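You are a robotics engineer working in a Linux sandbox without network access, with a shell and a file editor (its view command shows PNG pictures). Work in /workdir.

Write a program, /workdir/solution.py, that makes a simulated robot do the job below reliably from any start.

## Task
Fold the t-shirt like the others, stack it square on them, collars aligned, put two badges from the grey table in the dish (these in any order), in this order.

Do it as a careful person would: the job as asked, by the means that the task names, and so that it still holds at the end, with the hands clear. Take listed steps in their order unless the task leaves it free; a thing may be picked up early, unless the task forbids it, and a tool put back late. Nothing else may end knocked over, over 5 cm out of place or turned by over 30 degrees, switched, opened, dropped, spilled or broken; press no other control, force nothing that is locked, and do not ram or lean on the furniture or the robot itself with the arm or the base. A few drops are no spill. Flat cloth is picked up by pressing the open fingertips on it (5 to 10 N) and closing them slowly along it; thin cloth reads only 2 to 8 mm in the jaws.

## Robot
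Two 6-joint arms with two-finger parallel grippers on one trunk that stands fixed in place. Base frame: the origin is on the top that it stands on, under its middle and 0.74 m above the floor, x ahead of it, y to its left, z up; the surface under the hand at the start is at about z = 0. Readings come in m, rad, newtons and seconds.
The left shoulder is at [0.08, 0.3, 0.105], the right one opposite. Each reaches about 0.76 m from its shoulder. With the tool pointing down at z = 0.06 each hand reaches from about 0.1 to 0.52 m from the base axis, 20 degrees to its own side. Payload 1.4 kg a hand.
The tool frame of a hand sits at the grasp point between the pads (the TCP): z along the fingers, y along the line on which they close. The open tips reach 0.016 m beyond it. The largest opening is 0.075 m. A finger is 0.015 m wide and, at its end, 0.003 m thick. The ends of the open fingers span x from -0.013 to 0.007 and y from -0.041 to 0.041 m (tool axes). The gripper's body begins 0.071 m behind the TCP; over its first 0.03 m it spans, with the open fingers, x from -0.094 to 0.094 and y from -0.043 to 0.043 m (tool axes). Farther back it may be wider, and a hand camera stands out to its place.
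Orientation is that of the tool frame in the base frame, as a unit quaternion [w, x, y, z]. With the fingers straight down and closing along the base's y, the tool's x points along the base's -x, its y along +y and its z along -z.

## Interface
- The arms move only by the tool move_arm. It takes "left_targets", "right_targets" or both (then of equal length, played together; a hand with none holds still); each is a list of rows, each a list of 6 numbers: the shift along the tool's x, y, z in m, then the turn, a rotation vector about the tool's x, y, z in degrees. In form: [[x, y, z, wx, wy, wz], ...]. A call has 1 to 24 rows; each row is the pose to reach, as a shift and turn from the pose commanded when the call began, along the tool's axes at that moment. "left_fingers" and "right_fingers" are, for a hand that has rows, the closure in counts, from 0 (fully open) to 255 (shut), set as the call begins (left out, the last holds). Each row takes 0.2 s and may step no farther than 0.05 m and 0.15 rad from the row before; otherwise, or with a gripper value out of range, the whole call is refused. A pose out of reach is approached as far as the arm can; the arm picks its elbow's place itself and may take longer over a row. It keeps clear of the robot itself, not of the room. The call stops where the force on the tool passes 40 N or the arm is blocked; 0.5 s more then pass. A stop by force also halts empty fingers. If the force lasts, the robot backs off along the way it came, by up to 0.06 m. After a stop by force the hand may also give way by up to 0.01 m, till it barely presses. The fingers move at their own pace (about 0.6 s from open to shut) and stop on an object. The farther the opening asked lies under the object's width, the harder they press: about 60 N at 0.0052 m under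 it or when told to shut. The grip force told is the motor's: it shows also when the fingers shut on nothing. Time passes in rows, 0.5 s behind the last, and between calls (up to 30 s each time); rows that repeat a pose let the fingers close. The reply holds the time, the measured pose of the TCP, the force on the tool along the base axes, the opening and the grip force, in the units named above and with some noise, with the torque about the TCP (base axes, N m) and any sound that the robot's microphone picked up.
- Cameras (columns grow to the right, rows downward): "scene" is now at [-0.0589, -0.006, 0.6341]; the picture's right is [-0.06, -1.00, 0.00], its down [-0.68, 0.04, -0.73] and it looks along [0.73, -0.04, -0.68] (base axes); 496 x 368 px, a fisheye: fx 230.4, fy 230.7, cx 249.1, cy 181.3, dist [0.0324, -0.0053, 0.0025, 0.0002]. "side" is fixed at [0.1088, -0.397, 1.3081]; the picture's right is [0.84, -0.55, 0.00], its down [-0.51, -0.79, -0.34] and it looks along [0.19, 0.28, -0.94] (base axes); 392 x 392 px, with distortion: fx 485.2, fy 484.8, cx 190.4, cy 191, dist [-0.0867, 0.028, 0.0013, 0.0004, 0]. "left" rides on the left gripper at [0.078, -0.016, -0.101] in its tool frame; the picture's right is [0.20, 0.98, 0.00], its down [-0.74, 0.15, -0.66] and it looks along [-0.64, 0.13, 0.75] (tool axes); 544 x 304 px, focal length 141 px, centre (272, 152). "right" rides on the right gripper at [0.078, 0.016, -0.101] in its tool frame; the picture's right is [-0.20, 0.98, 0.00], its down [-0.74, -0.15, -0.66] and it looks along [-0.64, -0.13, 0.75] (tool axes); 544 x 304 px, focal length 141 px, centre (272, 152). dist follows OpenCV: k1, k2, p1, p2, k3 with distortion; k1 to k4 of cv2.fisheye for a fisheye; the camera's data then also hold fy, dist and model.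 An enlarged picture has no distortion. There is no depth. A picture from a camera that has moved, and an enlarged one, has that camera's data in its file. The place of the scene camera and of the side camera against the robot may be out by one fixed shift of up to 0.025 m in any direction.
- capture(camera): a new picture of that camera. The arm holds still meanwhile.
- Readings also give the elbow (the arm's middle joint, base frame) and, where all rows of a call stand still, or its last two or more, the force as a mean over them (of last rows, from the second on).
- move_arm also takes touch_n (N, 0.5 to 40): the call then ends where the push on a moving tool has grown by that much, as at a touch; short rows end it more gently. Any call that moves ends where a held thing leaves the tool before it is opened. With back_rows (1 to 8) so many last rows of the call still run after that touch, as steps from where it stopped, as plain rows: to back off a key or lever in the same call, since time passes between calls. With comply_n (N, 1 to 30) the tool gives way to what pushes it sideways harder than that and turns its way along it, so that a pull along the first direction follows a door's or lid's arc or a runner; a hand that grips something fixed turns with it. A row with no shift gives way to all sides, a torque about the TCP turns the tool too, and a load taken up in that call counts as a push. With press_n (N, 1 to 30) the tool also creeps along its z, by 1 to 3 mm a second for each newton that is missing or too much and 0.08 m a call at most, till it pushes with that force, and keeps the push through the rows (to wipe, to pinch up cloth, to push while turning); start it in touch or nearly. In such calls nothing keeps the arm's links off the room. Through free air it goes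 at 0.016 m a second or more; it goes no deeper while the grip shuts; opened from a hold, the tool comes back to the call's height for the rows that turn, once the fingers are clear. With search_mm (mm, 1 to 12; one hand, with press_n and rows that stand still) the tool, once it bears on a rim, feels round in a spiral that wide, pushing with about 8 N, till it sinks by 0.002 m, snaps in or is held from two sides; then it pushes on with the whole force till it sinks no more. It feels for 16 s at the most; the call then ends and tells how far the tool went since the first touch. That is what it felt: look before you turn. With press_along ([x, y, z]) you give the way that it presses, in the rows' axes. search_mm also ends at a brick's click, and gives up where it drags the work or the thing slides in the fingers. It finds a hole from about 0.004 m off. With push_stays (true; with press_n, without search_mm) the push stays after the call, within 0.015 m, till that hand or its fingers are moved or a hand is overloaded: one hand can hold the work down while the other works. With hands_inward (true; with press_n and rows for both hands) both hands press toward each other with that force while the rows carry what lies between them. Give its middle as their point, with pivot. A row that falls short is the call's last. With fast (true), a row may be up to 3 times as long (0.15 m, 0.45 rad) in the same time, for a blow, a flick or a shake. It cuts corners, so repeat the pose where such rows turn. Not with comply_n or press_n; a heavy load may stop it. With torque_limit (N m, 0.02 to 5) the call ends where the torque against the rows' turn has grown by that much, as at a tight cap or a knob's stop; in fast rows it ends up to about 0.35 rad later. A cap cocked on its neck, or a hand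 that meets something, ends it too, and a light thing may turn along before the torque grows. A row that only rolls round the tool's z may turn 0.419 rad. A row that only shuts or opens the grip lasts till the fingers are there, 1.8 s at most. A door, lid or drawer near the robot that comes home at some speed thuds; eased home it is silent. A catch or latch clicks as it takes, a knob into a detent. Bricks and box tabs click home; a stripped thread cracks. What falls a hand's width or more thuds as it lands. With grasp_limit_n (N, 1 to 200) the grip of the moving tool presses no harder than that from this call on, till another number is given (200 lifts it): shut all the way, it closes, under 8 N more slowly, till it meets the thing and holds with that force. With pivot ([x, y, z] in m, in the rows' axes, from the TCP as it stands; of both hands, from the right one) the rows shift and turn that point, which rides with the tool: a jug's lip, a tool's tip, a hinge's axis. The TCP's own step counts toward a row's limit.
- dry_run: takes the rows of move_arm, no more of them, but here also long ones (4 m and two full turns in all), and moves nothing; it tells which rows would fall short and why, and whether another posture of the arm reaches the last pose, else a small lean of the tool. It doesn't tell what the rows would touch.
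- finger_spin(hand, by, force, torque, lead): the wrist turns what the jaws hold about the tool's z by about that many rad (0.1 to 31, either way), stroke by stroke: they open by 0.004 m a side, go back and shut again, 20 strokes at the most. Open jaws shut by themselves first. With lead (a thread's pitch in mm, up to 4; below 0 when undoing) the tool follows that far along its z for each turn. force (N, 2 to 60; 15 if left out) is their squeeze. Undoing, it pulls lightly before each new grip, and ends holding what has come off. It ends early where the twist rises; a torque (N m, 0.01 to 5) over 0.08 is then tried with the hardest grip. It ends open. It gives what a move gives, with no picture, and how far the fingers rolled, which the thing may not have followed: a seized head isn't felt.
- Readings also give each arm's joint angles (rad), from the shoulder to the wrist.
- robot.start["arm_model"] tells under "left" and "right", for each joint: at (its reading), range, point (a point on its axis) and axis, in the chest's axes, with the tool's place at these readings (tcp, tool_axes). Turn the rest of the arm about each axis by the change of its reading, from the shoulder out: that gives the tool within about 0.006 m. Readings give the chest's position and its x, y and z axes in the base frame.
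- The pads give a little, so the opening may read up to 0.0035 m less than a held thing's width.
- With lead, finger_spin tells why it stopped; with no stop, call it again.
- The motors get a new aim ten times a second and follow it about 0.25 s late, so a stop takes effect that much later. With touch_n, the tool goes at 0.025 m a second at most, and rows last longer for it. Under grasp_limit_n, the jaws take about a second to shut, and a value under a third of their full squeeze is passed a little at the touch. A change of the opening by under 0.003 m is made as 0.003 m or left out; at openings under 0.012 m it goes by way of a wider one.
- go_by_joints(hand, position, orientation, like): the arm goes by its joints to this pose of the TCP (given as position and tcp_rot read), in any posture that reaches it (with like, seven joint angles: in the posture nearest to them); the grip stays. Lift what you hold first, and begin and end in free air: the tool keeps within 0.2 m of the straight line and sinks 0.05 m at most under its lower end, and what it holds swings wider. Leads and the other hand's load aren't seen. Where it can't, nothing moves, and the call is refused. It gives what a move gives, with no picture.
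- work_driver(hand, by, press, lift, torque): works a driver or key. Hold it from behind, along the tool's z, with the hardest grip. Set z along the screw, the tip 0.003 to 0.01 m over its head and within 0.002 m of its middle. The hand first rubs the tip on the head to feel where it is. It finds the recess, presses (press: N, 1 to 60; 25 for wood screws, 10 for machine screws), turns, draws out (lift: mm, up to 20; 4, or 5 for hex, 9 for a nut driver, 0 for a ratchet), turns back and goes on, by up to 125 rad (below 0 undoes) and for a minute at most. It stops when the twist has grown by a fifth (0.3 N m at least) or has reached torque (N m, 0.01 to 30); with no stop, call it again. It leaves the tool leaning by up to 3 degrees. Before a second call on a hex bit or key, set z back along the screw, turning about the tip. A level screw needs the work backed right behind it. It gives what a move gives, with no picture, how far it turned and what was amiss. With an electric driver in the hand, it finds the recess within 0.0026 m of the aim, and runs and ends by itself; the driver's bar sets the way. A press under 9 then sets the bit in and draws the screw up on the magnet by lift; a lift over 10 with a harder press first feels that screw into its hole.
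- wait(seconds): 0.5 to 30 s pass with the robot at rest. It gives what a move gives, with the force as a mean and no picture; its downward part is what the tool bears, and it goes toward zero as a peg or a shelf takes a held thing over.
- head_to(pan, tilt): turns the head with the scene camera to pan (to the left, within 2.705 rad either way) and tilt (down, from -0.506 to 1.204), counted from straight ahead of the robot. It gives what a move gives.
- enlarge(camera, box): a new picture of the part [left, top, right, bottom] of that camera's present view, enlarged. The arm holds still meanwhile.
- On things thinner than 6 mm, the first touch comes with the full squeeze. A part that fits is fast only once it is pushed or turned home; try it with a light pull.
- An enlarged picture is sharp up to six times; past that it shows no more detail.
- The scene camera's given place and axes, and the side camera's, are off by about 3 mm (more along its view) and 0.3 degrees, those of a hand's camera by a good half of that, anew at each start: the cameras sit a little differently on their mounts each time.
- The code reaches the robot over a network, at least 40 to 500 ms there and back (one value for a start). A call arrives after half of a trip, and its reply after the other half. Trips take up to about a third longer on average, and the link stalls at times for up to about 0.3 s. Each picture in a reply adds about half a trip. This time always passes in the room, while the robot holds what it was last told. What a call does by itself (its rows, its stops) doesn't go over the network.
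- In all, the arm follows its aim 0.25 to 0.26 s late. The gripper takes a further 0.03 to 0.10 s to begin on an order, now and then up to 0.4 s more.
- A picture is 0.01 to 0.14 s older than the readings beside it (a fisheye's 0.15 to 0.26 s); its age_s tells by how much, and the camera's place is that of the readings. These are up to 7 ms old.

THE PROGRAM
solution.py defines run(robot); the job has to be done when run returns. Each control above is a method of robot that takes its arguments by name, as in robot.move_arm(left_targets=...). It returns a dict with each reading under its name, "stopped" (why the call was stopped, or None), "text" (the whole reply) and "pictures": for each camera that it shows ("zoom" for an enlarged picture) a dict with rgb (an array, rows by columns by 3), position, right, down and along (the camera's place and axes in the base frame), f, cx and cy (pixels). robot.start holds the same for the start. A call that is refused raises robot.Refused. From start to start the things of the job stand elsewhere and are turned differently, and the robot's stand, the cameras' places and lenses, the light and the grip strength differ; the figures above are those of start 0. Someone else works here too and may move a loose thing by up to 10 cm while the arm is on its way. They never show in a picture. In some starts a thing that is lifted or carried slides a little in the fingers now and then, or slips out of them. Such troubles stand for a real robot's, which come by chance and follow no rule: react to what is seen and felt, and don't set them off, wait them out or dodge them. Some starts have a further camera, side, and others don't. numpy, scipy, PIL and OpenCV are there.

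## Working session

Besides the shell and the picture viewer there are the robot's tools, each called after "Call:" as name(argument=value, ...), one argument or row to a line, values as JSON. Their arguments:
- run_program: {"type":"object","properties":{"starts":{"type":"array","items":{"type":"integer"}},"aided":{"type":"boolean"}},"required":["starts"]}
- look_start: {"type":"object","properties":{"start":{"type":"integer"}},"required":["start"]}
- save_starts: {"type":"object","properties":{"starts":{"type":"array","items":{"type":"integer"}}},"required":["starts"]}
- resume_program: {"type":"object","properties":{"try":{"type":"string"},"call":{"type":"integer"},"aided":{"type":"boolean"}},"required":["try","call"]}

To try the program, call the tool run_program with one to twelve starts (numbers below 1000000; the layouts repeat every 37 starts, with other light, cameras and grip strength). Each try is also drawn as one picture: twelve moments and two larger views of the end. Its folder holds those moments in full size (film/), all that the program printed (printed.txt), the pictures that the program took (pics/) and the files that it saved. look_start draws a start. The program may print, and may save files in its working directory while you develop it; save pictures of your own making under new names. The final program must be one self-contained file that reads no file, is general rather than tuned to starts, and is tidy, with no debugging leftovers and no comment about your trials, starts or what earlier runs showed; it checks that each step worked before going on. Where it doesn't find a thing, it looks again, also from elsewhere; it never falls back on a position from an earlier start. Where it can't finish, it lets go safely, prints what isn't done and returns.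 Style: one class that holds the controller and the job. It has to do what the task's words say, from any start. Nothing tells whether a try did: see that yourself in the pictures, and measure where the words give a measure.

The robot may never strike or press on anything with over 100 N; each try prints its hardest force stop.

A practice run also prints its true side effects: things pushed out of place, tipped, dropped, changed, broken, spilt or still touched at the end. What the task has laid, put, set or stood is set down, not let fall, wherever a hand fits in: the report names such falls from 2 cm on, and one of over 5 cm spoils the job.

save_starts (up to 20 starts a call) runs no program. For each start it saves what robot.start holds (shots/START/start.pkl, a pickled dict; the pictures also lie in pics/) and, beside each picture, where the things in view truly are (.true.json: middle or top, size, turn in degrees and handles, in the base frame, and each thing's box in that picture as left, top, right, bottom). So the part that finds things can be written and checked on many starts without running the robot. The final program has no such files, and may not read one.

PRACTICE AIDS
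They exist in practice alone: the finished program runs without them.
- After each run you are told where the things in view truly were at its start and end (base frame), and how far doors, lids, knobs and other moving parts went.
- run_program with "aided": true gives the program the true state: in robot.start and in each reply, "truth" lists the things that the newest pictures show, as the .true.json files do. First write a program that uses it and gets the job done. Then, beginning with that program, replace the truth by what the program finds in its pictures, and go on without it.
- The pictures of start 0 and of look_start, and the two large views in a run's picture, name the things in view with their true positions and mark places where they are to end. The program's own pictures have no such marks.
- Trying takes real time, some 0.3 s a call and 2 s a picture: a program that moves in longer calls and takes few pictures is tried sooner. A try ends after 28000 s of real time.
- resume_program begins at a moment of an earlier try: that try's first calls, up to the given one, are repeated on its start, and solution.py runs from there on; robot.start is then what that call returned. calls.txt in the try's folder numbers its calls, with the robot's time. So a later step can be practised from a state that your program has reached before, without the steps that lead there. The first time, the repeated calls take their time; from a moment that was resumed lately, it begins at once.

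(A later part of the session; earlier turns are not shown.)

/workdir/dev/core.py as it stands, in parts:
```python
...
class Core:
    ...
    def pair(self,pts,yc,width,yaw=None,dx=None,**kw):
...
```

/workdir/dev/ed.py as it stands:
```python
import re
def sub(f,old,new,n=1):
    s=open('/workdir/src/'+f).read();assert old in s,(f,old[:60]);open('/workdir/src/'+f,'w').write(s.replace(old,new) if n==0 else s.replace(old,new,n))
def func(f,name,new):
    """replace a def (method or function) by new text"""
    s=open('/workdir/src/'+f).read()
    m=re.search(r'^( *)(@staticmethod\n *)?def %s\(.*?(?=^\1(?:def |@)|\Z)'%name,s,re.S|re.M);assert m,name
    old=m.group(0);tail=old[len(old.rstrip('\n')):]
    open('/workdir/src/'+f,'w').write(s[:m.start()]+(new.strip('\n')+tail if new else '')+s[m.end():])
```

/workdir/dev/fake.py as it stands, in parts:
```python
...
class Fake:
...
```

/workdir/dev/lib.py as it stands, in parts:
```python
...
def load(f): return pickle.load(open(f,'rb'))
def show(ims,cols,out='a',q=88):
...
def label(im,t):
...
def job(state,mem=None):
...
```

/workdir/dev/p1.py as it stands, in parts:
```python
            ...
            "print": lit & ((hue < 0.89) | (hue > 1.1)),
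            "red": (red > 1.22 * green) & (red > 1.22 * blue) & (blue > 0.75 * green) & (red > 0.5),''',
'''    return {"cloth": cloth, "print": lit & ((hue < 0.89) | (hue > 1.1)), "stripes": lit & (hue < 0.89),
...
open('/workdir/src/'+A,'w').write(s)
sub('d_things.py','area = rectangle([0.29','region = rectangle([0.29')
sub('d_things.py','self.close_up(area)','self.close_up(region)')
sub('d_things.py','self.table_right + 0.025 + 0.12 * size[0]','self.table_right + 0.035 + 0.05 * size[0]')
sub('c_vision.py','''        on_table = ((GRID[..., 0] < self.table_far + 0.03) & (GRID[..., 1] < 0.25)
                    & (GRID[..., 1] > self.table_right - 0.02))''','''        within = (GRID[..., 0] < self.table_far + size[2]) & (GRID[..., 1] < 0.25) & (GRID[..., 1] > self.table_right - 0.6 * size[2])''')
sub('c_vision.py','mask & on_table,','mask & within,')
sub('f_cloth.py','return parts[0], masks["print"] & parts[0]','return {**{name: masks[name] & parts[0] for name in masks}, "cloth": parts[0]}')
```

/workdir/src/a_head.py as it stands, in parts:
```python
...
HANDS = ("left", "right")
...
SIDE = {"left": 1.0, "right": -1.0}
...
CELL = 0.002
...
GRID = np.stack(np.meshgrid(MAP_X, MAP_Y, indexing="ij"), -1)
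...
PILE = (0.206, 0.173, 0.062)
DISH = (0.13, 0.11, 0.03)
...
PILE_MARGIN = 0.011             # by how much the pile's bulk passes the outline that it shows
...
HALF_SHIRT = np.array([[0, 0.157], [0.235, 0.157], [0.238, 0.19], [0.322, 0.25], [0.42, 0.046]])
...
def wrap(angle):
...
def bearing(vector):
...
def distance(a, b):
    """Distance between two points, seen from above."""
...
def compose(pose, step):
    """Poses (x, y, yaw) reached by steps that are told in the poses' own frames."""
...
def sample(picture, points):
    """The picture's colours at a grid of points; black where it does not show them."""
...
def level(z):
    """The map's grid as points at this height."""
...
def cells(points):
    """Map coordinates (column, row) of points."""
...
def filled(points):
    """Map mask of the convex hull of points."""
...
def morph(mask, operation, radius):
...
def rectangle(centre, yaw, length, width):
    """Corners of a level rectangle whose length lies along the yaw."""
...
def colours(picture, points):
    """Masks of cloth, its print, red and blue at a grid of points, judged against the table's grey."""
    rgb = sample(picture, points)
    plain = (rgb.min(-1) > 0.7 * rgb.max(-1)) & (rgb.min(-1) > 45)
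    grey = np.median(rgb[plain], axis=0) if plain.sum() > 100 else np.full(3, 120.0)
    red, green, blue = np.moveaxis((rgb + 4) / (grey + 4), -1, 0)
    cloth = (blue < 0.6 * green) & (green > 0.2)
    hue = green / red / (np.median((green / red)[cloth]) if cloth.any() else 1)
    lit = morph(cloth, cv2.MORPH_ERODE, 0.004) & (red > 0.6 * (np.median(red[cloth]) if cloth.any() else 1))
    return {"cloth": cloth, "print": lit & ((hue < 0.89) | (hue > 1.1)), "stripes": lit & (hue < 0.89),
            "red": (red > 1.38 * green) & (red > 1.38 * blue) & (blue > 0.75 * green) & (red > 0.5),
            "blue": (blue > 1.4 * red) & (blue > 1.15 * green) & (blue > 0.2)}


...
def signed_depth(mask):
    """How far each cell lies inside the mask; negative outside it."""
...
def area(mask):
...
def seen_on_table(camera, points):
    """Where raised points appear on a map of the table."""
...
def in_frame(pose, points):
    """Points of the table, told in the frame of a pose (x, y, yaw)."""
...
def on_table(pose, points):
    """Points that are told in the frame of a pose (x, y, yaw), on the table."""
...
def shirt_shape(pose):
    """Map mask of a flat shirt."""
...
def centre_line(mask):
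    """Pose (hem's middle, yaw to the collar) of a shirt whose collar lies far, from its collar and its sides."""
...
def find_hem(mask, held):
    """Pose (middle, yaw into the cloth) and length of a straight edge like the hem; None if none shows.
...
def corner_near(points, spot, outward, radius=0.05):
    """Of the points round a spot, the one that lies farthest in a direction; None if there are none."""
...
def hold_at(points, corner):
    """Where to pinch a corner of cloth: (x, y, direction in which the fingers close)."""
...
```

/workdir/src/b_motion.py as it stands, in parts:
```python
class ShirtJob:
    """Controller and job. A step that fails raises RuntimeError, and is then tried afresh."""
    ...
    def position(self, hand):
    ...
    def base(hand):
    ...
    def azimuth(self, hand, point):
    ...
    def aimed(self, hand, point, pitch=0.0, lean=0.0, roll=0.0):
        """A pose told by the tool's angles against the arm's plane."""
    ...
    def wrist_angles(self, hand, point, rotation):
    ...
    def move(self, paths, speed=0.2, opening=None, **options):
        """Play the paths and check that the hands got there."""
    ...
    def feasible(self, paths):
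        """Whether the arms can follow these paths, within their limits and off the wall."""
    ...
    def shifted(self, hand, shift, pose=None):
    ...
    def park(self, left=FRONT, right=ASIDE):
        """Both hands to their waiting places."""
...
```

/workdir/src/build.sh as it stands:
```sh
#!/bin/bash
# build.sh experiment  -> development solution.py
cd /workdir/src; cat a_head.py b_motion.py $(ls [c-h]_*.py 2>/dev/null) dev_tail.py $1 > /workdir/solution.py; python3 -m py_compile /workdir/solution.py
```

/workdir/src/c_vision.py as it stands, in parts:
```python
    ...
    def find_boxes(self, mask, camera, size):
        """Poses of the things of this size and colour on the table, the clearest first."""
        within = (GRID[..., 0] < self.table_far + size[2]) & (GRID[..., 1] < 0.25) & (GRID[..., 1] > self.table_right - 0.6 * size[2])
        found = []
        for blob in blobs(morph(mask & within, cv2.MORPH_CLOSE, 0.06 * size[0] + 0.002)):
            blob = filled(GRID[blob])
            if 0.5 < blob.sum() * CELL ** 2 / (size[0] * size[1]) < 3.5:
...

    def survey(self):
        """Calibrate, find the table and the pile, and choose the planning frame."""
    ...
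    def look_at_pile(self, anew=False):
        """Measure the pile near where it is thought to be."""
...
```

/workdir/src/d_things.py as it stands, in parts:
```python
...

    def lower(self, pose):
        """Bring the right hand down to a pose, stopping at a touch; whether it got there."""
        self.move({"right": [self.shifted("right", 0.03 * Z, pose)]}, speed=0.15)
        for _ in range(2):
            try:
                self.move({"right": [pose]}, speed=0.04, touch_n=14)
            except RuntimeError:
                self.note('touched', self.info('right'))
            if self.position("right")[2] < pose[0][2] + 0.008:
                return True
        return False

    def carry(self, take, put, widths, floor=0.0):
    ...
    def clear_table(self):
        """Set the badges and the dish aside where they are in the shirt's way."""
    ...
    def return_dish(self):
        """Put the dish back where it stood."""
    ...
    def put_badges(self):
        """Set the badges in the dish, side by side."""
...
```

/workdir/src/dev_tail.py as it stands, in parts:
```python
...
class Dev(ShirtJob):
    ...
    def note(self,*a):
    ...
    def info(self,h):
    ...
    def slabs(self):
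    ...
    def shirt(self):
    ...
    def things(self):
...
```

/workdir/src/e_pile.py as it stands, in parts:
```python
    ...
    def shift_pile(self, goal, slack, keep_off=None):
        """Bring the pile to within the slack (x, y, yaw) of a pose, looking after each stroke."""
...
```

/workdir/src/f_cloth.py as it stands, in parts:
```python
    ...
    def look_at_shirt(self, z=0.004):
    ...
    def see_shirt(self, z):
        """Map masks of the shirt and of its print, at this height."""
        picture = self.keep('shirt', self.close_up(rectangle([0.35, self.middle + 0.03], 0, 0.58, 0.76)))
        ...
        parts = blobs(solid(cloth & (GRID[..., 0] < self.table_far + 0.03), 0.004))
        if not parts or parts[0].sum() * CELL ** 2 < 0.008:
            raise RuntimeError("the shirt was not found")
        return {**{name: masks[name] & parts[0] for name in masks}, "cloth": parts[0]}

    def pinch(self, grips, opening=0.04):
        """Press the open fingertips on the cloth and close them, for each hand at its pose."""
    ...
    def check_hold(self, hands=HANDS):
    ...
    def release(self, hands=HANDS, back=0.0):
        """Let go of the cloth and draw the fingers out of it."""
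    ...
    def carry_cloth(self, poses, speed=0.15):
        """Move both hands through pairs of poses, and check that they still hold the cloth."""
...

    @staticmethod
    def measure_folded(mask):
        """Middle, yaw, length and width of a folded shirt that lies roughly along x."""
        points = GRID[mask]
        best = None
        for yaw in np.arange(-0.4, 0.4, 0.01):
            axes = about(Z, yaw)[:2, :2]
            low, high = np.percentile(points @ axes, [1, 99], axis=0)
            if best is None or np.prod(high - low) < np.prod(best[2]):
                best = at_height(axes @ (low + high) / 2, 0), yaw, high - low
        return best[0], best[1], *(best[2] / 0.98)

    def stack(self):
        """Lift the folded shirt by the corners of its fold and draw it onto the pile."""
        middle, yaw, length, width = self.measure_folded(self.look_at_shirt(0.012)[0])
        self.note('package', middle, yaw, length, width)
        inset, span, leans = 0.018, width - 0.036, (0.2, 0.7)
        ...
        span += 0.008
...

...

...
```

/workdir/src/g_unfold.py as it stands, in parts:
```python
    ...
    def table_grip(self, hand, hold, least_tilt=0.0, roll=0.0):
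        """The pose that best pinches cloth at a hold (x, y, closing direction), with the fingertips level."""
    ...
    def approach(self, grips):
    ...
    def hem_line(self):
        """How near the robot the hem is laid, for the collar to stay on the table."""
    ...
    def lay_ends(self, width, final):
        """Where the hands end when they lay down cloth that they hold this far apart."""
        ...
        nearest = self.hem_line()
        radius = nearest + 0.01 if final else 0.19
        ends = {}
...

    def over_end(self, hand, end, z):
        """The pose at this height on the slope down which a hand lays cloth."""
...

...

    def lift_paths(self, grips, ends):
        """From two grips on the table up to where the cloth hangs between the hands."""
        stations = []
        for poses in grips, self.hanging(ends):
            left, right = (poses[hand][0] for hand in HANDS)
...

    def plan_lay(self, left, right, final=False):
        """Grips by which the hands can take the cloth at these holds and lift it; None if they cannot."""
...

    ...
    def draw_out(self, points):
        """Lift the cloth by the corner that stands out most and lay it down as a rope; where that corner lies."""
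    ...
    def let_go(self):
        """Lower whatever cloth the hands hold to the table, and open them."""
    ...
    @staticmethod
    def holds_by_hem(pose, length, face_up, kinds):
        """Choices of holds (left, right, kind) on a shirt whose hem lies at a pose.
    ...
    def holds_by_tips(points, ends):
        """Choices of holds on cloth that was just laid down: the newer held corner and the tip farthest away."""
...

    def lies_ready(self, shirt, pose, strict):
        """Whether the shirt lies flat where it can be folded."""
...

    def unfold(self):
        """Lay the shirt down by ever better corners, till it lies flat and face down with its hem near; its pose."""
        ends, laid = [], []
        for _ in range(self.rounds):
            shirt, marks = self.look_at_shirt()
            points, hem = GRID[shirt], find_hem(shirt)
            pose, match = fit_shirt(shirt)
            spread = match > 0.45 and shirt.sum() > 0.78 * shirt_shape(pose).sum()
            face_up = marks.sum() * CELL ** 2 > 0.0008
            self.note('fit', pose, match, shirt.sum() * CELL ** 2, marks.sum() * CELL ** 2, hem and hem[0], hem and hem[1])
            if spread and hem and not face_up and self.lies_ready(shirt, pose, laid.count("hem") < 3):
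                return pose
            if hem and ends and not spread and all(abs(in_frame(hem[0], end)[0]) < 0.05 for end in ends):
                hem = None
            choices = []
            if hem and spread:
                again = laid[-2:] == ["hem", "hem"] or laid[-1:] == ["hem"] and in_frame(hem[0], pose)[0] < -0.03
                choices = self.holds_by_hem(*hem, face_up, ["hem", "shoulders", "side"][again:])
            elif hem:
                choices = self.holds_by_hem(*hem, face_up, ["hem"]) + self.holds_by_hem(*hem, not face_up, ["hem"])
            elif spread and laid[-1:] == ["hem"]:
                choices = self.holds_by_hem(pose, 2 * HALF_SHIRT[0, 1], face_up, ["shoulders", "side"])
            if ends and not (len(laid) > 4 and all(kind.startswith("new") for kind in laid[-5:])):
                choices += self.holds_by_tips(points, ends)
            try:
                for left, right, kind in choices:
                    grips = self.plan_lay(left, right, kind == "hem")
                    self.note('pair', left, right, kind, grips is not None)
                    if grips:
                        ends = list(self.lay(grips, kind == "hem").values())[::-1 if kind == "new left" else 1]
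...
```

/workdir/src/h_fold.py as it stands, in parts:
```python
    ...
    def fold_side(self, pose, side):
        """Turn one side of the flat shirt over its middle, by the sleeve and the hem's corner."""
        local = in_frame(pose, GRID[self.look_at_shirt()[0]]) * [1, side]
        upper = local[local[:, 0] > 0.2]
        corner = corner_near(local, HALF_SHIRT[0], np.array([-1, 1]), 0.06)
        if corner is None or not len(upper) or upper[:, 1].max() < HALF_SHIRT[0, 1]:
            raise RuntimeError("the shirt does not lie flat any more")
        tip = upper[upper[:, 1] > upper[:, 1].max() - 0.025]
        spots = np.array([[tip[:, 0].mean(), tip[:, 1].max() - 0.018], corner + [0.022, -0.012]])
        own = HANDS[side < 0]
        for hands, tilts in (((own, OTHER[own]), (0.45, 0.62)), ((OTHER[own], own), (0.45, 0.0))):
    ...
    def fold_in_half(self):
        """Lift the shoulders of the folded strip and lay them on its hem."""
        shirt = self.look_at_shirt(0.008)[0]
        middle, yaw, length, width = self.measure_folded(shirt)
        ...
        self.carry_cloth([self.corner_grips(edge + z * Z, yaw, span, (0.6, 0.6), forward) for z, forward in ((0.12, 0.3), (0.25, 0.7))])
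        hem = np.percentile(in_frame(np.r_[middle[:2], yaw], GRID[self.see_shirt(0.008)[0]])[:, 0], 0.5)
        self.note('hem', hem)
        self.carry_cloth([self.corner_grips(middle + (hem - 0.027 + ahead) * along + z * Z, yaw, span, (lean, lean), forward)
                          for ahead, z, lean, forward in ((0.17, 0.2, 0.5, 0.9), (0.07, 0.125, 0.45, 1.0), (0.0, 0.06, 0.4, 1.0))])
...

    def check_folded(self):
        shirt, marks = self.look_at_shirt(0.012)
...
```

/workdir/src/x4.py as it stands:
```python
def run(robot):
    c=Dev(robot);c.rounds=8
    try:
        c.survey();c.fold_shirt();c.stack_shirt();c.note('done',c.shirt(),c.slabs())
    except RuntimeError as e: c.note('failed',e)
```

```bash
cd /workdir/dev; cat > p3.py <<'E'
from ed import *
G='g_unfold.py'
sub(G,"radius = nearest + 0.01 if final else 0.19","radius = nearest + 0.01 + 0.01 * (not final)")
func(G,'over_end','''
    def over_end(self, hand, end, z, yaws):
        """The pose at this height on the slope down which a hand lays cloth; with yaws, the hands keep these."""
        ahead = np.interp(z, [0.04, 0.05, 0.11, 0.38, 0.47], [0.0, 0.05, 0.145, 0.41, 0.43])
        point = np.array([min(end[0] + ahead, 0.6), end[1], z])
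        low_pitch = np.interp(distance(point, self.base(hand)), [0.12, 0.17], [0.1, 0.4])
        roll = (yaws[hand] - self.azimuth(hand, point) if yaws else
                SIDE[hand] * np.interp(z, [0.04, 0.05, 0.11, 0.38], [0.7, 0.5, 0.2, 0.0]))
        return self.aimed(hand, point, np.interp(z, [0.05, 0.11, 0.38], [low_pitch, 0.5, 0.9]), 0.0, roll)
''')
func(G,'hanging','''
    def hanging(self, ends, yaws):
        """The poses in which the hands hold the cloth up before they lay it down."""
        points = {hand: end + [0.46 - (ends["left"][0] + ends["right"][0]) / 2, 0, 0.49] for hand, end in ends.items()}
        return {hand: self.aimed(hand, point, 0.9, 0.0, yaws[hand] - self.azimuth(hand, point) if yaws else 0.0)
                for hand, point in points.items()}

    def kept_yaws(self, grips):
        """The hands' yaws that leave the corners untwisted once the line between them lies across the table."""
        turn = wrap(np.pi / 2 - bearing(grips["left"][0] - grips["right"][0]))
        return {hand: SIDE[hand] * np.clip(SIDE[hand] * (self.azimuth(hand, point) + self.wrist_angles(hand, point, rotation)[2]
                                                         + turn), -1.7, -0.35) for hand, (point, rotation) in grips.items()}
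''')
sub(G,"def lift_paths(self, grips, ends):","def lift_paths(self, grips, ends, yaws):")
sub(G,"for poses in grips, self.hanging(ends):","for poses in grips, self.hanging(ends, yaws):")
func(G,'plan_lay','''
    def plan_lay(self, left, right, final):
        """Grips by which the hands can take the cloth at these holds and lift it; None if they cannot."""
        turn = wrap(np.pi / 2 - bearing(left - right))
        if abs(turn) > 2.0 or distance(left, right) < 0.15:
            return None
        ends = self.lay_ends(distance(left, right), final)
        rolls = [np.clip(-SIDE[hand] * np.pi / 2 - turn - self.azimuth(hand, hold), -1.9, 1.9) if final else -0.6 * turn
                 for hand, hold in zip(HANDS, (left, right))]
        for tilts in (0.0, 0.0), (0.6, 0.0), (0.0, 0.6), (0.6, 0.6):
            try:
                grips = {hand: self.table_grip(hand, *choice) for hand, *choice in zip(HANDS, (left, right), tilts, rolls)}
            except RuntimeError:
                continue
            lifts = self.lift_paths(grips, ends, final and self.kept_yaws(grips))
            if self.feasible({hand: path + lifts[hand] for hand, path in self.approach(grips).items()}):
                return grips
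            self.note('no', tilts, self.state['text'][-200:])
        return None
''')
func(G,'lay','''
    def lay(self, grips, final):
        """Lift the cloth by two grips, draw it taut and lay it down toward the robot; where the hands end."""
        self.pinch(grips)
        width, yaws = distance(*map(self.position, HANDS)), final and self.kept_yaws(grips)
        self.note('yaws', yaws, [self.wrist_angles(hand, *grips[hand]).round(2).tolist() for hand in HANDS])
        self.move(self.lift_paths({hand: self.pose(hand) for hand in HANDS}, self.lay_ends(width, final), yaws), speed=0.24)
        for _ in range(4):
            self.check_hold()
            sag = self.sag()
            taut = min(width + 0.65 * sag, 0.29 if final else 0.45)
            self.note('sag', width, sag, taut)
            if taut < width + 0.02 - 0.012 * final:
                break
            width = taut
            self.carry_cloth([self.hanging(self.lay_ends(width, final), yaws)])
        ends = self.lay_ends(width, final)
        for _ in range(8):
            path = [{hand: self.over_end(hand, ends[hand], z, yaws) for hand in HANDS} for z in (0.47, 0.38, 0.11, 0.05, 0.032)]
            if self.feasible({hand: [pair[hand] for pair in path] for hand in HANDS}):
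                break
            self.note('no end', self.state['text'][-200:])
            ends = {hand: end + 0.012 * X for hand, end in ends.items()}
        self.carry_cloth(path, speed=0.2)
        self.note('laid', self.info('left'), self.info('right'))
        self.release()
        return list(ends.values())
''')
func(G,'holds_by_hem','''
    @staticmethod
    def holds_by_hem(points, pose, length, face_up):
        """Choices of holds (left, right, kind) on a shirt whose hem lies at a pose, the best first.

        Hem and sleeves go to the hands in the way that ends with the print down; a side serves to turn the shirt.
        """
        local = in_frame(pose, points)
        left = -1 if face_up else 1
        hem = [np.r_[on_table(pose, [0.012, side * (length / 2 - 0.018)]), pose[2]] for side in (left, -left)]
        corners = [hold_at(points, corner_near(points, hold, hold[:2] - points.mean(0), 0.08)) for hold in hem]
        sleeves = [hold_at(points, points[np.argmax(local @ [0.5, side] - (local[:, 0] < 0.7 * local[:, 0].max()))])
                   for side in (left, -left)]
        sides = [(corners[0], sleeves[0]), (sleeves[1], corners[1])]
        return [(*hem, "hem"), (*sleeves, "sleeves")] + [(*pair[::order], "side") for order in (1, -1) for pair in sides]
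''')
func(G,'lies_ready','''
    def flat_pose(self, shirt):
        """The pose of a shirt that lies spread with its collar far, and how much of its hem is turned back; or None."""
        pose = centre_line(shirt)
        along, across = np.moveaxis(in_frame(pose, GRID), -1, 0)
        middle = shirt & (np.abs(across) < 0.12)
        turned = np.percentile(along[middle], 0.5) if middle.any() else 1.0
        core = (along > turned + 0.025) & (along < 0.385) & (np.abs(across) < np.interp(along, [0.3, 0.385], [0.142, 0.08]))
        spread = morph(shirt_shape(pose), cv2.MORPH_DILATE, 0.025)
        self.note('flat?', pose, turned, turned < 0.3 and shirt[core].mean(), area(shirt & ~spread))
        if turned < 0.07 and shirt[core].mean() > 0.985 and area(shirt & ~spread) < 0.002:
            return pose, turned
        return None

    def next_holds(self, view, ends, laid):
        """Choices of holds for the next lay, from what shows of the shirt and how it was laid last."""
        points, flat = GRID[view["cloth"]], self.flat_pose(view["cloth"])
        hem = find_hem(view["cloth"], ends)
        face_up = area(view["stripes"]) > 0.0005
        if flat:
            pose, turned = flat
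            choices = self.holds_by_hem(points, compose(pose, turned * X), 2 * HALF_SHIRT[0, 1], face_up)
            return choices[int(turned > 0.015 or laid[-2:] == ["hem", "hem"]):]
        choices = []
        if hem:
            covered = abs(wrap(hem[0][2] - np.pi)) < 0.8 and area(view["print"]) < 0.0005
            choices = self.holds_by_hem(points, *hem, face_up or covered)
        if ends and not (len(laid) > 4 and all(kind.startswith("new") for kind in laid[-5:])):
            choices += self.holds_by_tips(points, ends)
        return choices
''')
func(G,'unfold','''
    def unfold(self):
        """Lay the shirt down by ever better corners, till it lies flat and face down with its hem near; its pose."""
        ends, laid = [], []
        for _ in range(self.rounds):
            view = self.look_at_shirt()
            flat, patient = self.flat_pose(view["cloth"]), laid.count("hem") < 2
            self.note('seen', area(view["cloth"]), area(view["print"]), area(view["stripes"]), view["creases"])
            if flat and area(view["print"]) < 0.0008:
                pose, turned = flat
                placed = abs(pose[2]) < 0.2 and abs(pose[1] - self.middle) < 0.05 and 0.07 < pose[0] + turned < 0.21
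                if placed and not (patient and view["creases"] > 0.035):
                    return pose
            try:
                for left, right, kind in self.next_holds(view, ends, laid):
                    grips = self.plan_lay(left, right, kind == "hem")
                    self.note('pair', left, right, kind, grips is not None, self.calls)
                    if grips:
                        ends = self.lay(grips, kind == "hem")[::-1 if kind == "new left" else 1]
                        break
                else:
                    ends, kind = self.draw_out(GRID[view["cloth"]]), "rope"
            except RuntimeError as error:
                self.note('trouble', error)
                self.let_go()
                ends, kind = [], "failed"
            laid.append(kind)
        raise RuntimeError("the shirt could not be laid flat")
''')
F='f_cloth.py'
sub(F,'''"""Map masks of the shirt and of its print, at this height."""''','''"""Map masks of the shirt and of its print at this height, and how strongly creases shade it."""''')
sub(F,'''        if not parts or parts[0].sum() * CELL ** 2 < 0.008:''','''        if not parts or area(parts[0]) < 0.008:''')
sub(F,'''        return {**{name: masks[name] & parts[0] for name in masks}, "cloth": parts[0]}''','''        shade = np.log(sample(picture, level(z))[..., :2].sum(-1) + 5)
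        relief = cv2.GaussianBlur(shade, (0, 0), 2) - cv2.GaussianBlur(shade, (0, 0), 8)
        inner = signed_depth(parts[0])
        return {"cloth": parts[0], "print": masks["print"] & parts[0], "stripes": masks["stripes"] & parts[0],
                "creases": relief[inner > min(0.05, inner.max() / 2)].std()}''')
sub(F,'self.look_at_shirt(0.012)[0]','self.look_at_shirt(0.012)["cloth"]')
H='h_fold.py'
sub(H,'self.look_at_shirt()[0]','self.look_at_shirt()["cloth"]')
sub(H,"np.array([-1, 1]), 0.06)","np.array([-1, 1]), 0.1)")
sub(H,'''upper[:, 1].max() < HALF_SHIRT[0, 1]:''','''upper[:, 1].max() < 0.14:''')
sub(H,'''        tip = upper[upper[:, 1] > upper[:, 1].max() - 0.025]
        spots = np.array([[tip[:, 0].mean(), tip[:, 1].max() - 0.018], corner + [0.022, -0.012]])
''','''        spots = np.array([hold_at(upper, upper[np.argmax(upper @ [0.6, 1])])[:2], corner + [0.022, -0.012]])
''')
sub(H,"self.look_at_shirt(0.008)[0]",'self.look_at_shirt(0.008)["cloth"]')
sub(H,"self.see_shirt(0.008)[0]",'self.see_shirt(0.008)["cloth"]')
sub(H,"(hem - 0.027 + ahead)","(hem + length - 0.435 + ahead)")
s=open('/workdir/src/'+H).read()
s=s[:s.index('    def check_folded')]+'''    def lies_folded(self):
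        """Whether the shirt lies on the table folded like those on the pile."""
        view = self.look_at_shirt(0.012)
        middle, yaw, length, width = self.measure_folded(view["cloth"])
        fill = area(view["cloth"]) / length / width
        self.note('folded', middle, yaw, length, width, fill, area(view["print"]), view["print"].any() and in_frame(np.r_[middle[:2], yaw], GRID[view["print"]].mean(0)), view["creases"], self.shirt(), self.calls)
        return 0.19 < length < 0.26 and 0.15 < width < 0.22 and fill > 0.85 and area(view["print"]) > 0.003

    def make_room(self):
        """Slide the pile aside if the spread shirt would reach it."""
        pile = self.look_at_pile()
        spread = morph(shirt_shape(np.array([self.hem_line() - 0.02, self.middle, 0.0])), cv2.MORPH_DILATE, 0.012)
        if area(spread & filled(rectangle(pile, pile[2], *np.add(PILE[:2], 2 * PILE_MARGIN)))) > 0.001:
            self.shift_pile(np.array([0.28, min(self.middle + 0.335, self.table_left - 0.19), 0.0]), [0.03, 0.02, 0.2])

    def fold_shirt(self):
        self.make_room()
        self.clear_table()
        pose = self.unfold()
        self.note('unfolded', self.calls)
        for side in -1, 1:
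            self.fold_side(pose, side)
        self.fold_in_half()
        if not self.lies_folded():
            raise RuntimeError("the folded shirt is not neat")

    def stack_shirt(self):
        keep_off = morph(self.look_at_shirt(0.012)["cloth"], cv2.MORPH_DILATE, 0.02)
        self.shift_pile(np.array([0.365, np.clip(self.table_left - 0.235, 0.22, 0.27), 0.0]), [0.03, 0.03, 0.25], keep_off)
        self.note('stacking', self.calls)
        self.stack()
        self.look_at_pile()

    def return_pile(self):
        if self.pile_home is not None:
            self.shift_pile(self.pile_home, [0.025, 0.025, 0.25])
'''
open('/workdir/src/'+H,'w').write(s)
D='d_things.py'
func(D,'lower','''
    def lower(self, pose):
        """Bring the right hand down to a pose, stopping at a touch; whether it got there."""
        for rise, options in (0.03, {"speed": 0.15}), *[(0.0, {"speed": 0.04, "touch_n": 14})] * 2:
            try:
                self.move({"right": [self.shifted("right", rise * Z, pose)]}, **options)
            except RuntimeError:
                self.note('touched', self.info('right'))
            if self.position("right")[2] < pose[0][2] + 0.008:
                return True
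        return False
''')
open('/workdir/src/x4.py','w').write('''def run(robot):
    c=Dev(robot);c.rounds=7
    try:
        c.survey();c.fold_shirt();c.stack_shirt();c.note('stacked',c.shirt(),c.slabs());c.return_pile();c.note('back',c.shirt(),c.slabs());c.return_dish();c.put_badges();c.park();c.note('done',c.things())
    except RuntimeError as e: c.note('failed',e)
''')
E
python3 p3.py; ../src/build.sh x4.py; cat fake.py; cat t_flow.py
```

```text
# kinematic stand-in for the robot, to catch plain coding errors offline
from lib import *
from scipy.spatial.transform import Rotation as Rot
class Fake:
    Refused=KeyError
    def __init__(s,start):
        s.start=dict(start);s.st={k:v for k,v in start.items() if k.startswith(('left_','right_'))};s.st.update(time_s=0,text='',stopped=None);s.n=0
    def move_arm(s,**a):
        for h in S.HANDS:
            if h+'_targets' in a:
                rows=np.array(a[h+'_targets']);assert 1<=len(rows)<=24
                k=3 if a.get('fast') else 1
                prev=np.zeros(6)
                for r in rows:
                    assert np.linalg.norm(r[:3]-prev[:3])<=0.05*k+1e-6,(r,prev)
                    assert (Rot.from_rotvec(r[3:],degrees=True)*Rot.from_rotvec(prev[3:],degrees=True).inv()).magnitude()<=0.15*k+1e-6
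                    prev=r
                w,x,y,z=s.st[h+'_tcp_rot'];R=Rot.from_quat([x,y,z,w])
                s.st[h+'_position']=(np.array(s.st[h+'_position'])+R.apply(r[:3])).tolist()
                x,y,z,w=(R*Rot.from_rotvec(r[3:],degrees=True)).as_quat();s.st[h+'_tcp_rot']=[w,x,y,z]
                if h+'_fingers' in a: s.st[h+'_finger_gap']=max(0.003,0.075*(1-a[h+'_fingers']/255))
                n=len(rows)
        s.st['time_s']+=0.2*n+0.5
        return dict(s.st)
    def dry_run(s,**a):
        for v in a.values(): assert len(v)<=24
        return {'text':'ok'}
from fake import *
np.set_printoptions(precision=3,suppress=True,linewidth=200)
st=load('/workdir/shots/34/start.pkl')
for far in (0.55,0.5):
  r=Fake(st);c=S.ShirtJob(r);c.note=lambda *a:print(' ',*a);c.keep=lambda t,p:p;c.info=lambda h:c.position(h);c.shirt=lambda:'';c.state['text']=''
  c.table_far=far;c.table_left=0.685;c.table_right=-0.51;c.middle=-0.02;c.pile=np.array([0.35,0.5,0]);c.variant=0
  c.sag=lambda:0.0
  c.park()
  m=S.filled(S.rectangle([0.35,0.15],0.3,0.2,0.15));print(c.draw_out(S.GRID[m]));c.park()
  for pose,fu in (([0.32,0.11,-1.57],True),([0.32,0.11,-1.57],False),([0.53,0,3.1],True),([0.14,0,0],True),([0.14,0,0],False)):
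    pose=np.array(pose,float);m=S.shirt_shape(pose);out=[]
    for l,rr,f in c.holds_by_outline(S.GRID[m],pose,fu):
        g=c.plan_lay(l,rr,f);out.append(g is not None)
    print(pose,fu,out)
  l,rr,f=c.holds_by_outline(S.GRID[m],pose,False)[0];print(c.lay(c.plan_lay(l,rr,f),f));c.park()
  pose=np.array([c.hem_line()-0.01,c.middle,0]);m=S.shirt_shape(pose);c.see_shirt=lambda z:(m,m)
  c.fold_side(pose,-1);c.fold_side(pose,1);m=S.filled(S.rectangle([pose[0]+0.2,c.middle],0,0.4,0.18));c.fold_in_half();print(c.state['time_s'])
```

```bash
cd /workdir/dev; cat > t_flow.py <<'E'
from fake import *
np.set_printoptions(precision=2,suppress=True,linewidth=200)
ims=[]
for f in sorted(glob.glob('/workdir/runs/041*/k*_shirt.pkl')):
    pic,st,mem,_=load(f);r=Fake(st);c=S.ShirtJob(r);c.__dict__.update(mem);c.note=lambda *a:None;c.keep=lambda t,p:p;c.info=lambda h:'';c.shirt=lambda:'';c.calls=0
    c.close_up=lambda p:pic;c.sag=lambda:0.0;v=c.see_shirt(0.004)
    ch=c.next_holds(v,[np.array([0.2,0.2,0]),np.array([0.2,-0.2,0])],[])
    if len(ch)<6: continue
    for l,rr,k in ch:
        g=c.plan_lay(l,rr,k=='hem')
        if g: break
    if not g: continue
    e=c.lay(g,k=='hem');c.park()
    if c.flat_pose(v['cloth']):
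        try: c.fold_side(c.flat_pose(v['cloth'])[0],-1);c.fold_side(c.flat_pose(v['cloth'])[0],1)
        except RuntimeError as e: print(f,e)
        print(f[-25:],v['creases'])
    im=np.ascontiguousarray(S.sample(pic,S.level(0.004)).clip(0,255).astype(np.uint8))
    for h,col in zip(S.HANDS,((255,0,0),(0,0,255))):
        p,R=g[h];cv2.line(im,*[tuple(S.cells(p+s*0.02*R[:,1]).astype(int).tolist()) for s in(1,-1)],col,2)
    ims.append(label(cv2.resize(im[30:320,255:615],None,fx=0.68,fy=0.68),f[f.index('start')+5:-10]+' '+k+' %.4f'%S.area(v['stripes'])))
show(ims,8,'a')
E
python3 t_flow.py
python3 - <<'E'
from lib import *
import json
bad=0;n=0
for f in sorted(glob.glob('/workdir/runs/0[34]*/k*_things.pkl')):
    pic,st,mem,_=load(f)
    if 'table_right' not in mem: continue
    c=job(st,mem);m=S.colours(pic,S.level(0));B=c.find_boxes(m['red'],pic['position'],S.BADGE)
    T=[np.array(t['centre'])*[1,mem['mirror'],1] for t in st.get('truth',[]) if t['name']=='badge' and t['centre'][2]<0.01]
    e=[min([S.distance(b,t) for b in B]+[9]) for t in T];n+=1
    if e and max(e)>0.006: bad+=1;print(f,np.round(e,3),np.round(T,2).tolist())
print(n,bad)
E
```

```text
/workdir/runs/038_start13/k04_things.pkl [0.134 0.001] [[0.46, -0.28, 0.01], [0.49, -0.14, 0.01]]
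/workdir/runs/038_start13/k05_things.pkl [0.134 0.001] [[0.46, -0.28, 0.01], [0.49, -0.14, 0.01]]
/workdir/runs/038_start13/k07_things.pkl [9 9] [[0.46, -0.28, 0.01], [0.38, -0.28, 0.01]]
/workdir/runs/038_start13/k08_things.pkl [0.068 0.004] [[0.46, -0.28, 0.01], [0.38, -0.28, 0.01]]
/workdir/runs/038_start13/k09_things.pkl [0.068 0.004] [[0.46, -0.28, 0.01], [0.38, -0.28, 0.01]]
/workdir/runs/038_start13/k10_things.pkl [9 9] [[0.46, -0.28, 0.01], [0.38, -0.28, 0.01]]
/workdir/runs/038_start25/k05_things.pkl [9 9] [[0.36, -0.37, 0.01], [0.42, -0.37, 0.01]]
/workdir/runs/038_start25/k06_things.pkl [0.003 0.063] [[0.36, -0.37, 0.01], [0.42, -0.37, 0.01]]
/workdir/runs/038_start25/k07_things.pkl [0.003 0.063] [[0.36, -0.37, 0.01], [0.42, -0.37, 0.01]]
/workdir/runs/038_start25/k08_things.pkl [0.003 0.063] [[0.36, -0.37, 0.01], [0.42, -0.37, 0.01]]
/workdir/runs/038_start25/k09_things.pkl [9 9] [[0.36, -0.37, 0.01], [0.42, -0.37, 0.01]]
/workdir/runs/038_start25/k10_things.pkl [0.003 0.063] [[0.36, -0.37, 0.01], [0.42, -0.37, 0.01]]
/workdir/runs/038_start25/k11_things.pkl [0.003 0.063] [[0.36, -0.37, 0.01], [0.42, -0.37, 0.01]]
/workdir/runs/038_start25/k12_things.pkl [9 9] [[0.36, -0.37, 0.01], [0.42, -0.37, 0.01]]
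/workdir/runs/038_start9/k01_things.pkl [0.356 0.003] [[0.15, -0.68, 0.01], [0.43, -0.45, 0.01]]
/workdir/runs/038_start9/k03_things.pkl [0.356 0.002] [[0.15, -0.68, 0.01], [0.43, -0.45, 0.01]]
/workdir/runs/038_start9/k05_things.pkl [0.356 0.003] [[0.15, -0.68, 0.01], [0.43, -0.45, 0.01]]
/workdir/runs/038_start9/k08_things.pkl [0.201] [[0.15, -0.68, 0.01]]
/workdir/runs/039_start3/k11_things.pkl [0.002 0.112] [[0.36, -0.38, 0.01], [0.47, -0.38, 0.01]]
/workdir/runs/040_start2/k09_things.pkl [0.363 0.005] [[0.21, -0.57, 0.01], [0.54, -0.42, 0.01]]
/workdir/runs/040_start2/k10_things.pkl [9 9] [[0.21, -0.57, 0.01], [0.54, -0.42, 0.01]]
/workdir/runs/040_start2/k11_things.pkl [0.    0.361] [[0.21, -0.57, 0.01], [0.54, -0.42, 0.01]]
/workdir/runs/040_start20/k09_things.pkl [0.284 0.003] [[0.28, -0.53, 0.01], [0.46, -0.3, 0.01]]
/workdir/runs/040_start20/k10_things.pkl [0.284 0.003] [[0.28, -0.53, 0.01], [0.46, -0.3, 0.01]]
/workdir/runs/040_start20/k13_things.pkl [0.003 0.216] [[0.44, -0.38, 0.01], [0.28, -0.53, 0.01]]
/workdir/runs/040_start20/k14_things.pkl [9 9] [[0.44, -0.38, 0.01], [0.28, -0.53, 0.01]]
/workdir/runs/040_start21/k12_things.pkl [9 9] [[0.38, -0.28, 0.01], [0.48, -0.28, 0.01]]
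/workdir/runs/040_start21/k14_things.pkl [0.004 0.089] [[0.38, -0.28, 0.01], [0.48, -0.28, 0.01]]
/workdir/runs/040_start25/k12_things.pkl [0.002 0.099] [[0.36, -0.35, 0.01], [0.46, -0.35, 0.01]]
/workdir/runs/040_start25/k14_things.pkl [0.002 0.098] [[0.36, -0.35, 0.01], [0.46, -0.35, 0.01]]
/workdir/runs/040_start9/k10_things.pkl [0.356 0.003] [[0.15, -0.68, 0.01], [0.43, -0.45, 0.01]]
/workdir/runs/041_start13/k15_things.pkl [0.004 0.088] [[0.45, -0.28, 0.01], [0.37, -0.24, 0.01]]
/workdir/runs/041_start13/k19_things.pkl [0.004 0.093] [[0.45, -0.28, 0.01], [0.36, -0.24, 0.01]]
/workdir/runs/041_start13/k21_things.pkl [0.004 0.091] [[0.45, -0.28, 0.01], [0.37, -0.24, 0.01]]
/workdir/runs/041_start2/k09_things.pkl [9 9] [[0.21, -0.57, 0.01], [0.54, -0.42, 0.01]]
/workdir/runs/041_start2/k10_things.pkl [9 9] [[0.21, -0.57, 0.01], [0.54, -0.42, 0.01]]
/workdir/runs/041_start2/k11_things.pkl [0.    0.361] [[0.21, -0.57, 0.01], [0.54, -0.42, 0.01]]
/workdir/runs/041_start20/k10_things.pkl [0.284 0.003] [[0.28, -0.53, 0.01], [0.46, -0.3, 0.01]]
/workdir/runs/041_start20/k14_things.pkl [9 9] [[0.45, -0.38, 0.01], [0.28, -0.53, 0.01]]
/workdir/runs/041_start21/k10_things.pkl [0.103 0.003] [[0.38, -0.28, 0.01], [0.28, -0.27, 0.01]]
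/workdir/runs/041_start21/k12_things.pkl [9 9] [[0.38, -0.28, 0.01], [0.46, -0.33, 0.01]]
/workdir/runs/041_start21/k14_things.pkl [0.004 0.093] [[0.38, -0.28, 0.01], [0.46, -0.33, 0.01]]
/workdir/runs/041_start25/k12_things.pkl [0.004 0.091] [[0.37, -0.35, 0.01], [0.46, -0.35, 0.01]]
/workdir/runs/041_start9/k10_things.pkl [0.355 0.003] [[0.15, -0.68, 0.01], [0.43, -0.45, 0.01]]
170 44
```

View /workdir/v/a.jpg

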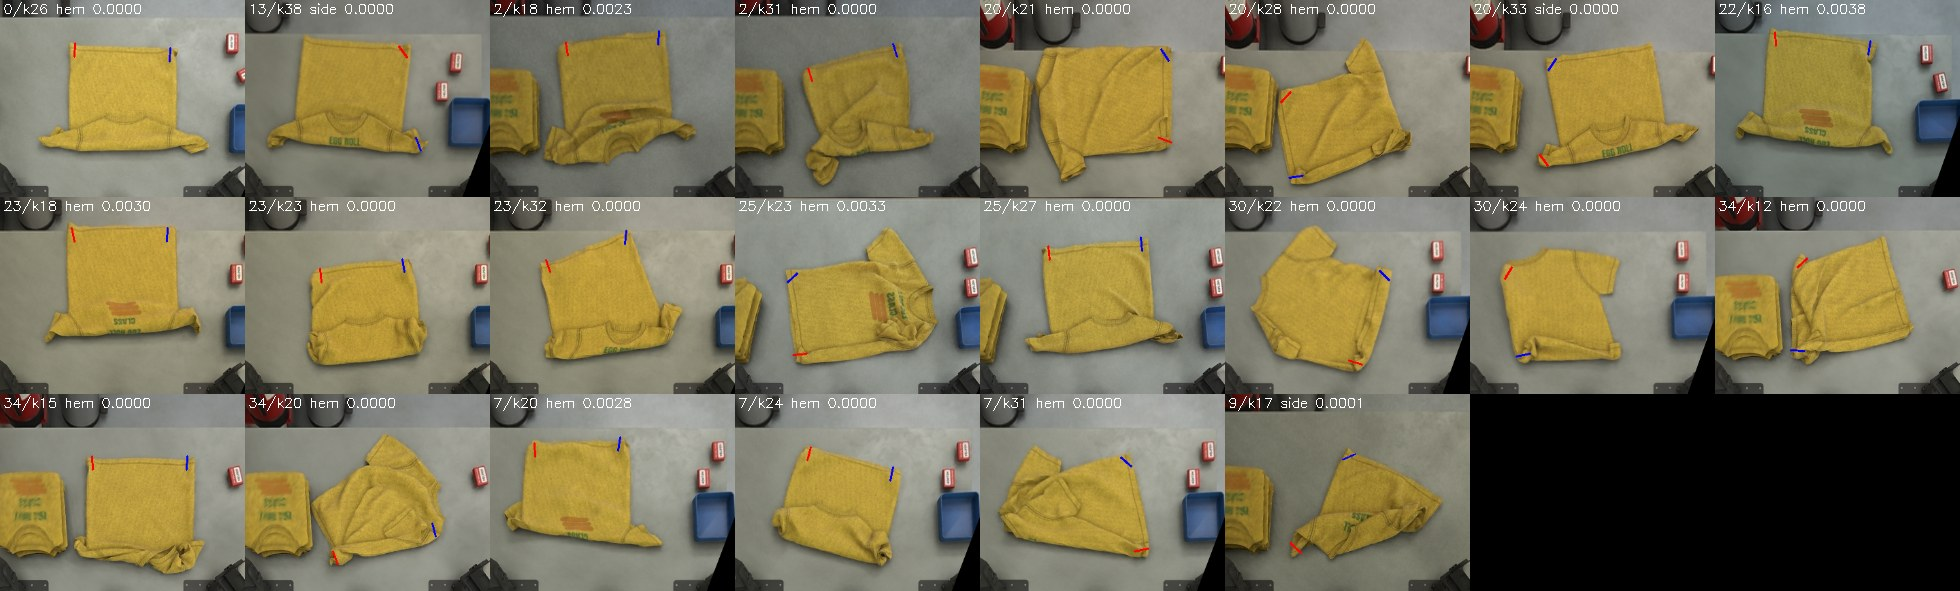

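```bash
cd /workdir/dev; cat > p4.py <<'E'
from ed import *
sub('a_head.py','(red > 1.38 * green) & (red > 1.38 * blue)','(red > 1.22 * green) & (red > 1.22 * blue)')
sub('c_vision.py','''        within = (GRID[..., 0] < self.table_far + size[2]) & (GRID[..., 1] < 0.25) & (GRID[..., 1] > self.table_right - 0.6 * size[2])''',
'''        beyond = 0.03 if size == DISH else -0.005
        within = (GRID[..., 0] < self.table_far + beyond) & (GRID[..., 1] < 0.25) & (GRID[..., 1] > self.table_right - beyond)''')
E
python3 p4.py; ../src/build.sh x4.py; sed -i 's/if len(ch)<6: continue/if len(ch)<5 or not c.flat_pose(v["cloth"]): continue/' t_flow.py; python3 t_flow.py
cat > t_badge.py <<'E'
from lib import *
bad=0;n=0;L=[]
for f in sorted(glob.glob('/workdir/runs/0[34]*/k*_things.pkl')):
    pic,st,mem,_=load(f)
    if 'table_right' not in mem: continue
    c=job(st,mem);m=S.colours(pic,S.level(0));B=c.find_boxes(m['red'],pic['position'],S.BADGE)
    T=[np.array(t['centre'])*[1,mem['mirror'],1] for t in st.get('truth',[]) if t['name']=='badge' and t['centre'][2]<0.01]
    e=[min([S.distance(b,t) for b in B]+[9]) for t in T];n+=1
    if e and max(e)>0.006:
        bad+=1;t=T[int(np.argmax(e))];q=S.cells(t).astype(int);im=S.sample(pic,S.level(0));o=im.copy();o[m['red']]=(255,0,255)
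        L.append(label(cv2.resize(np.hstack([x[q[1]-30:q[1]+30,q[0]-30:q[0]+30] for x in(im,o)]),None,fx=2,fy=2),f[14:17]+f[23:-11]))
print(n,bad);show(L,6,'b')
E
python3 t_badge.py
```

```text
/041_start0/k29_shirt.pkl 0.019153085
/041_start2/k21_shirt.pkl 0.048093658
041_start22/k18_shirt.pkl 0.016080907
041_start23/k21_shirt.pkl 0.020067213
041_start25/k30_shirt.pkl 0.015884008
041_start34/k18_shirt.pkl 0.03750162
/041_start7/k22_shirt.pkl 0.019500544
/041_start7/k26_shirt.pkl 0.023160903
/041_start9/k20_shirt.pkl 0.020419097
170 36
```

View /workdir/v/b.jpg

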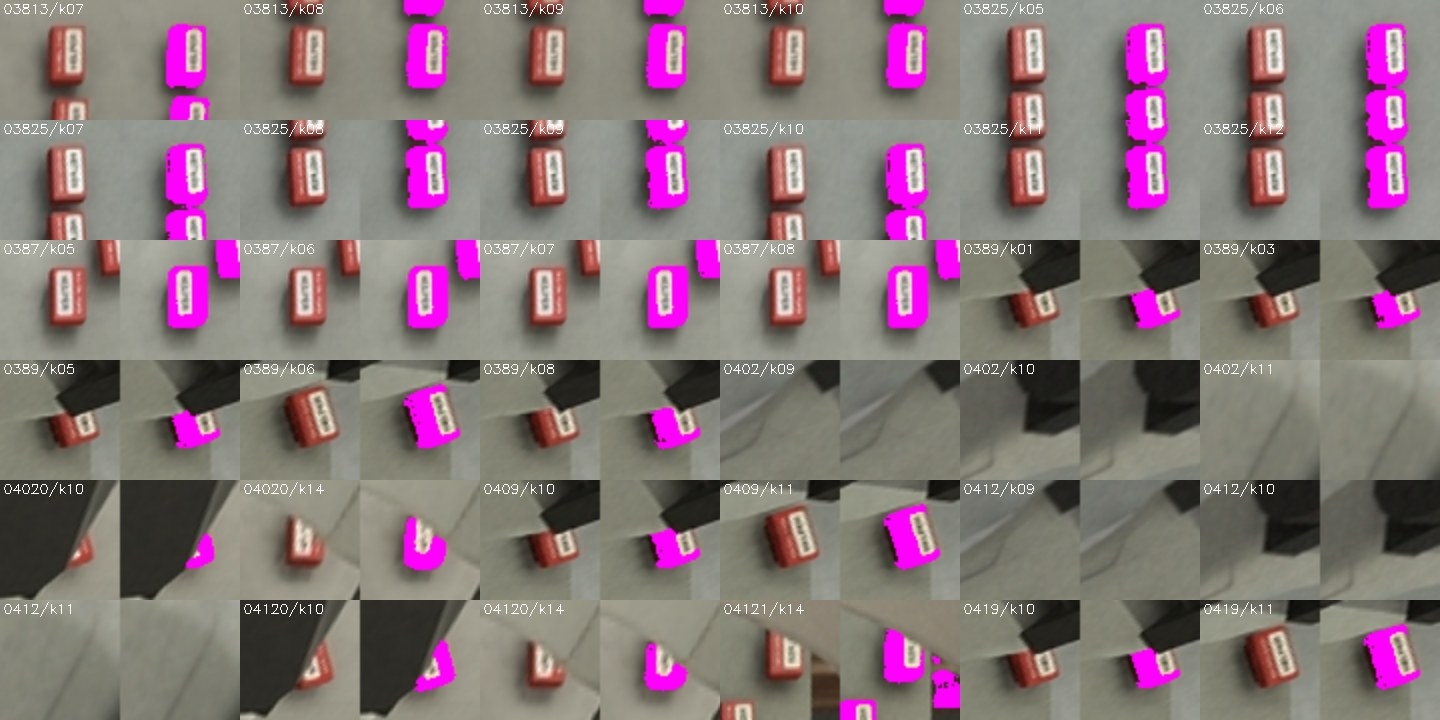

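```bash
cd /workdir/dev; cat > p5.py <<'E'
from ed import *
sub('c_vision.py','''        beyond = 0.03 if size == DISH else -0.005
        within = (GRID[..., 0] < self.table_far + beyond) & (GRID[..., 1] < 0.25) & (GRID[..., 1] > self.table_right - beyond)''',
'''        far, right, _ = seen_on_table(camera, np.array([self.table_far - 0.008, self.table_right + 0.008, size[2]]))
        within = (GRID[..., 0] < far) & (GRID[..., 1] < 0.25) & (GRID[..., 1] > right)''')
E
python3 p5.py; ../src/build.sh x4.py; python3 t_badge.py
```

```text
170 33
```

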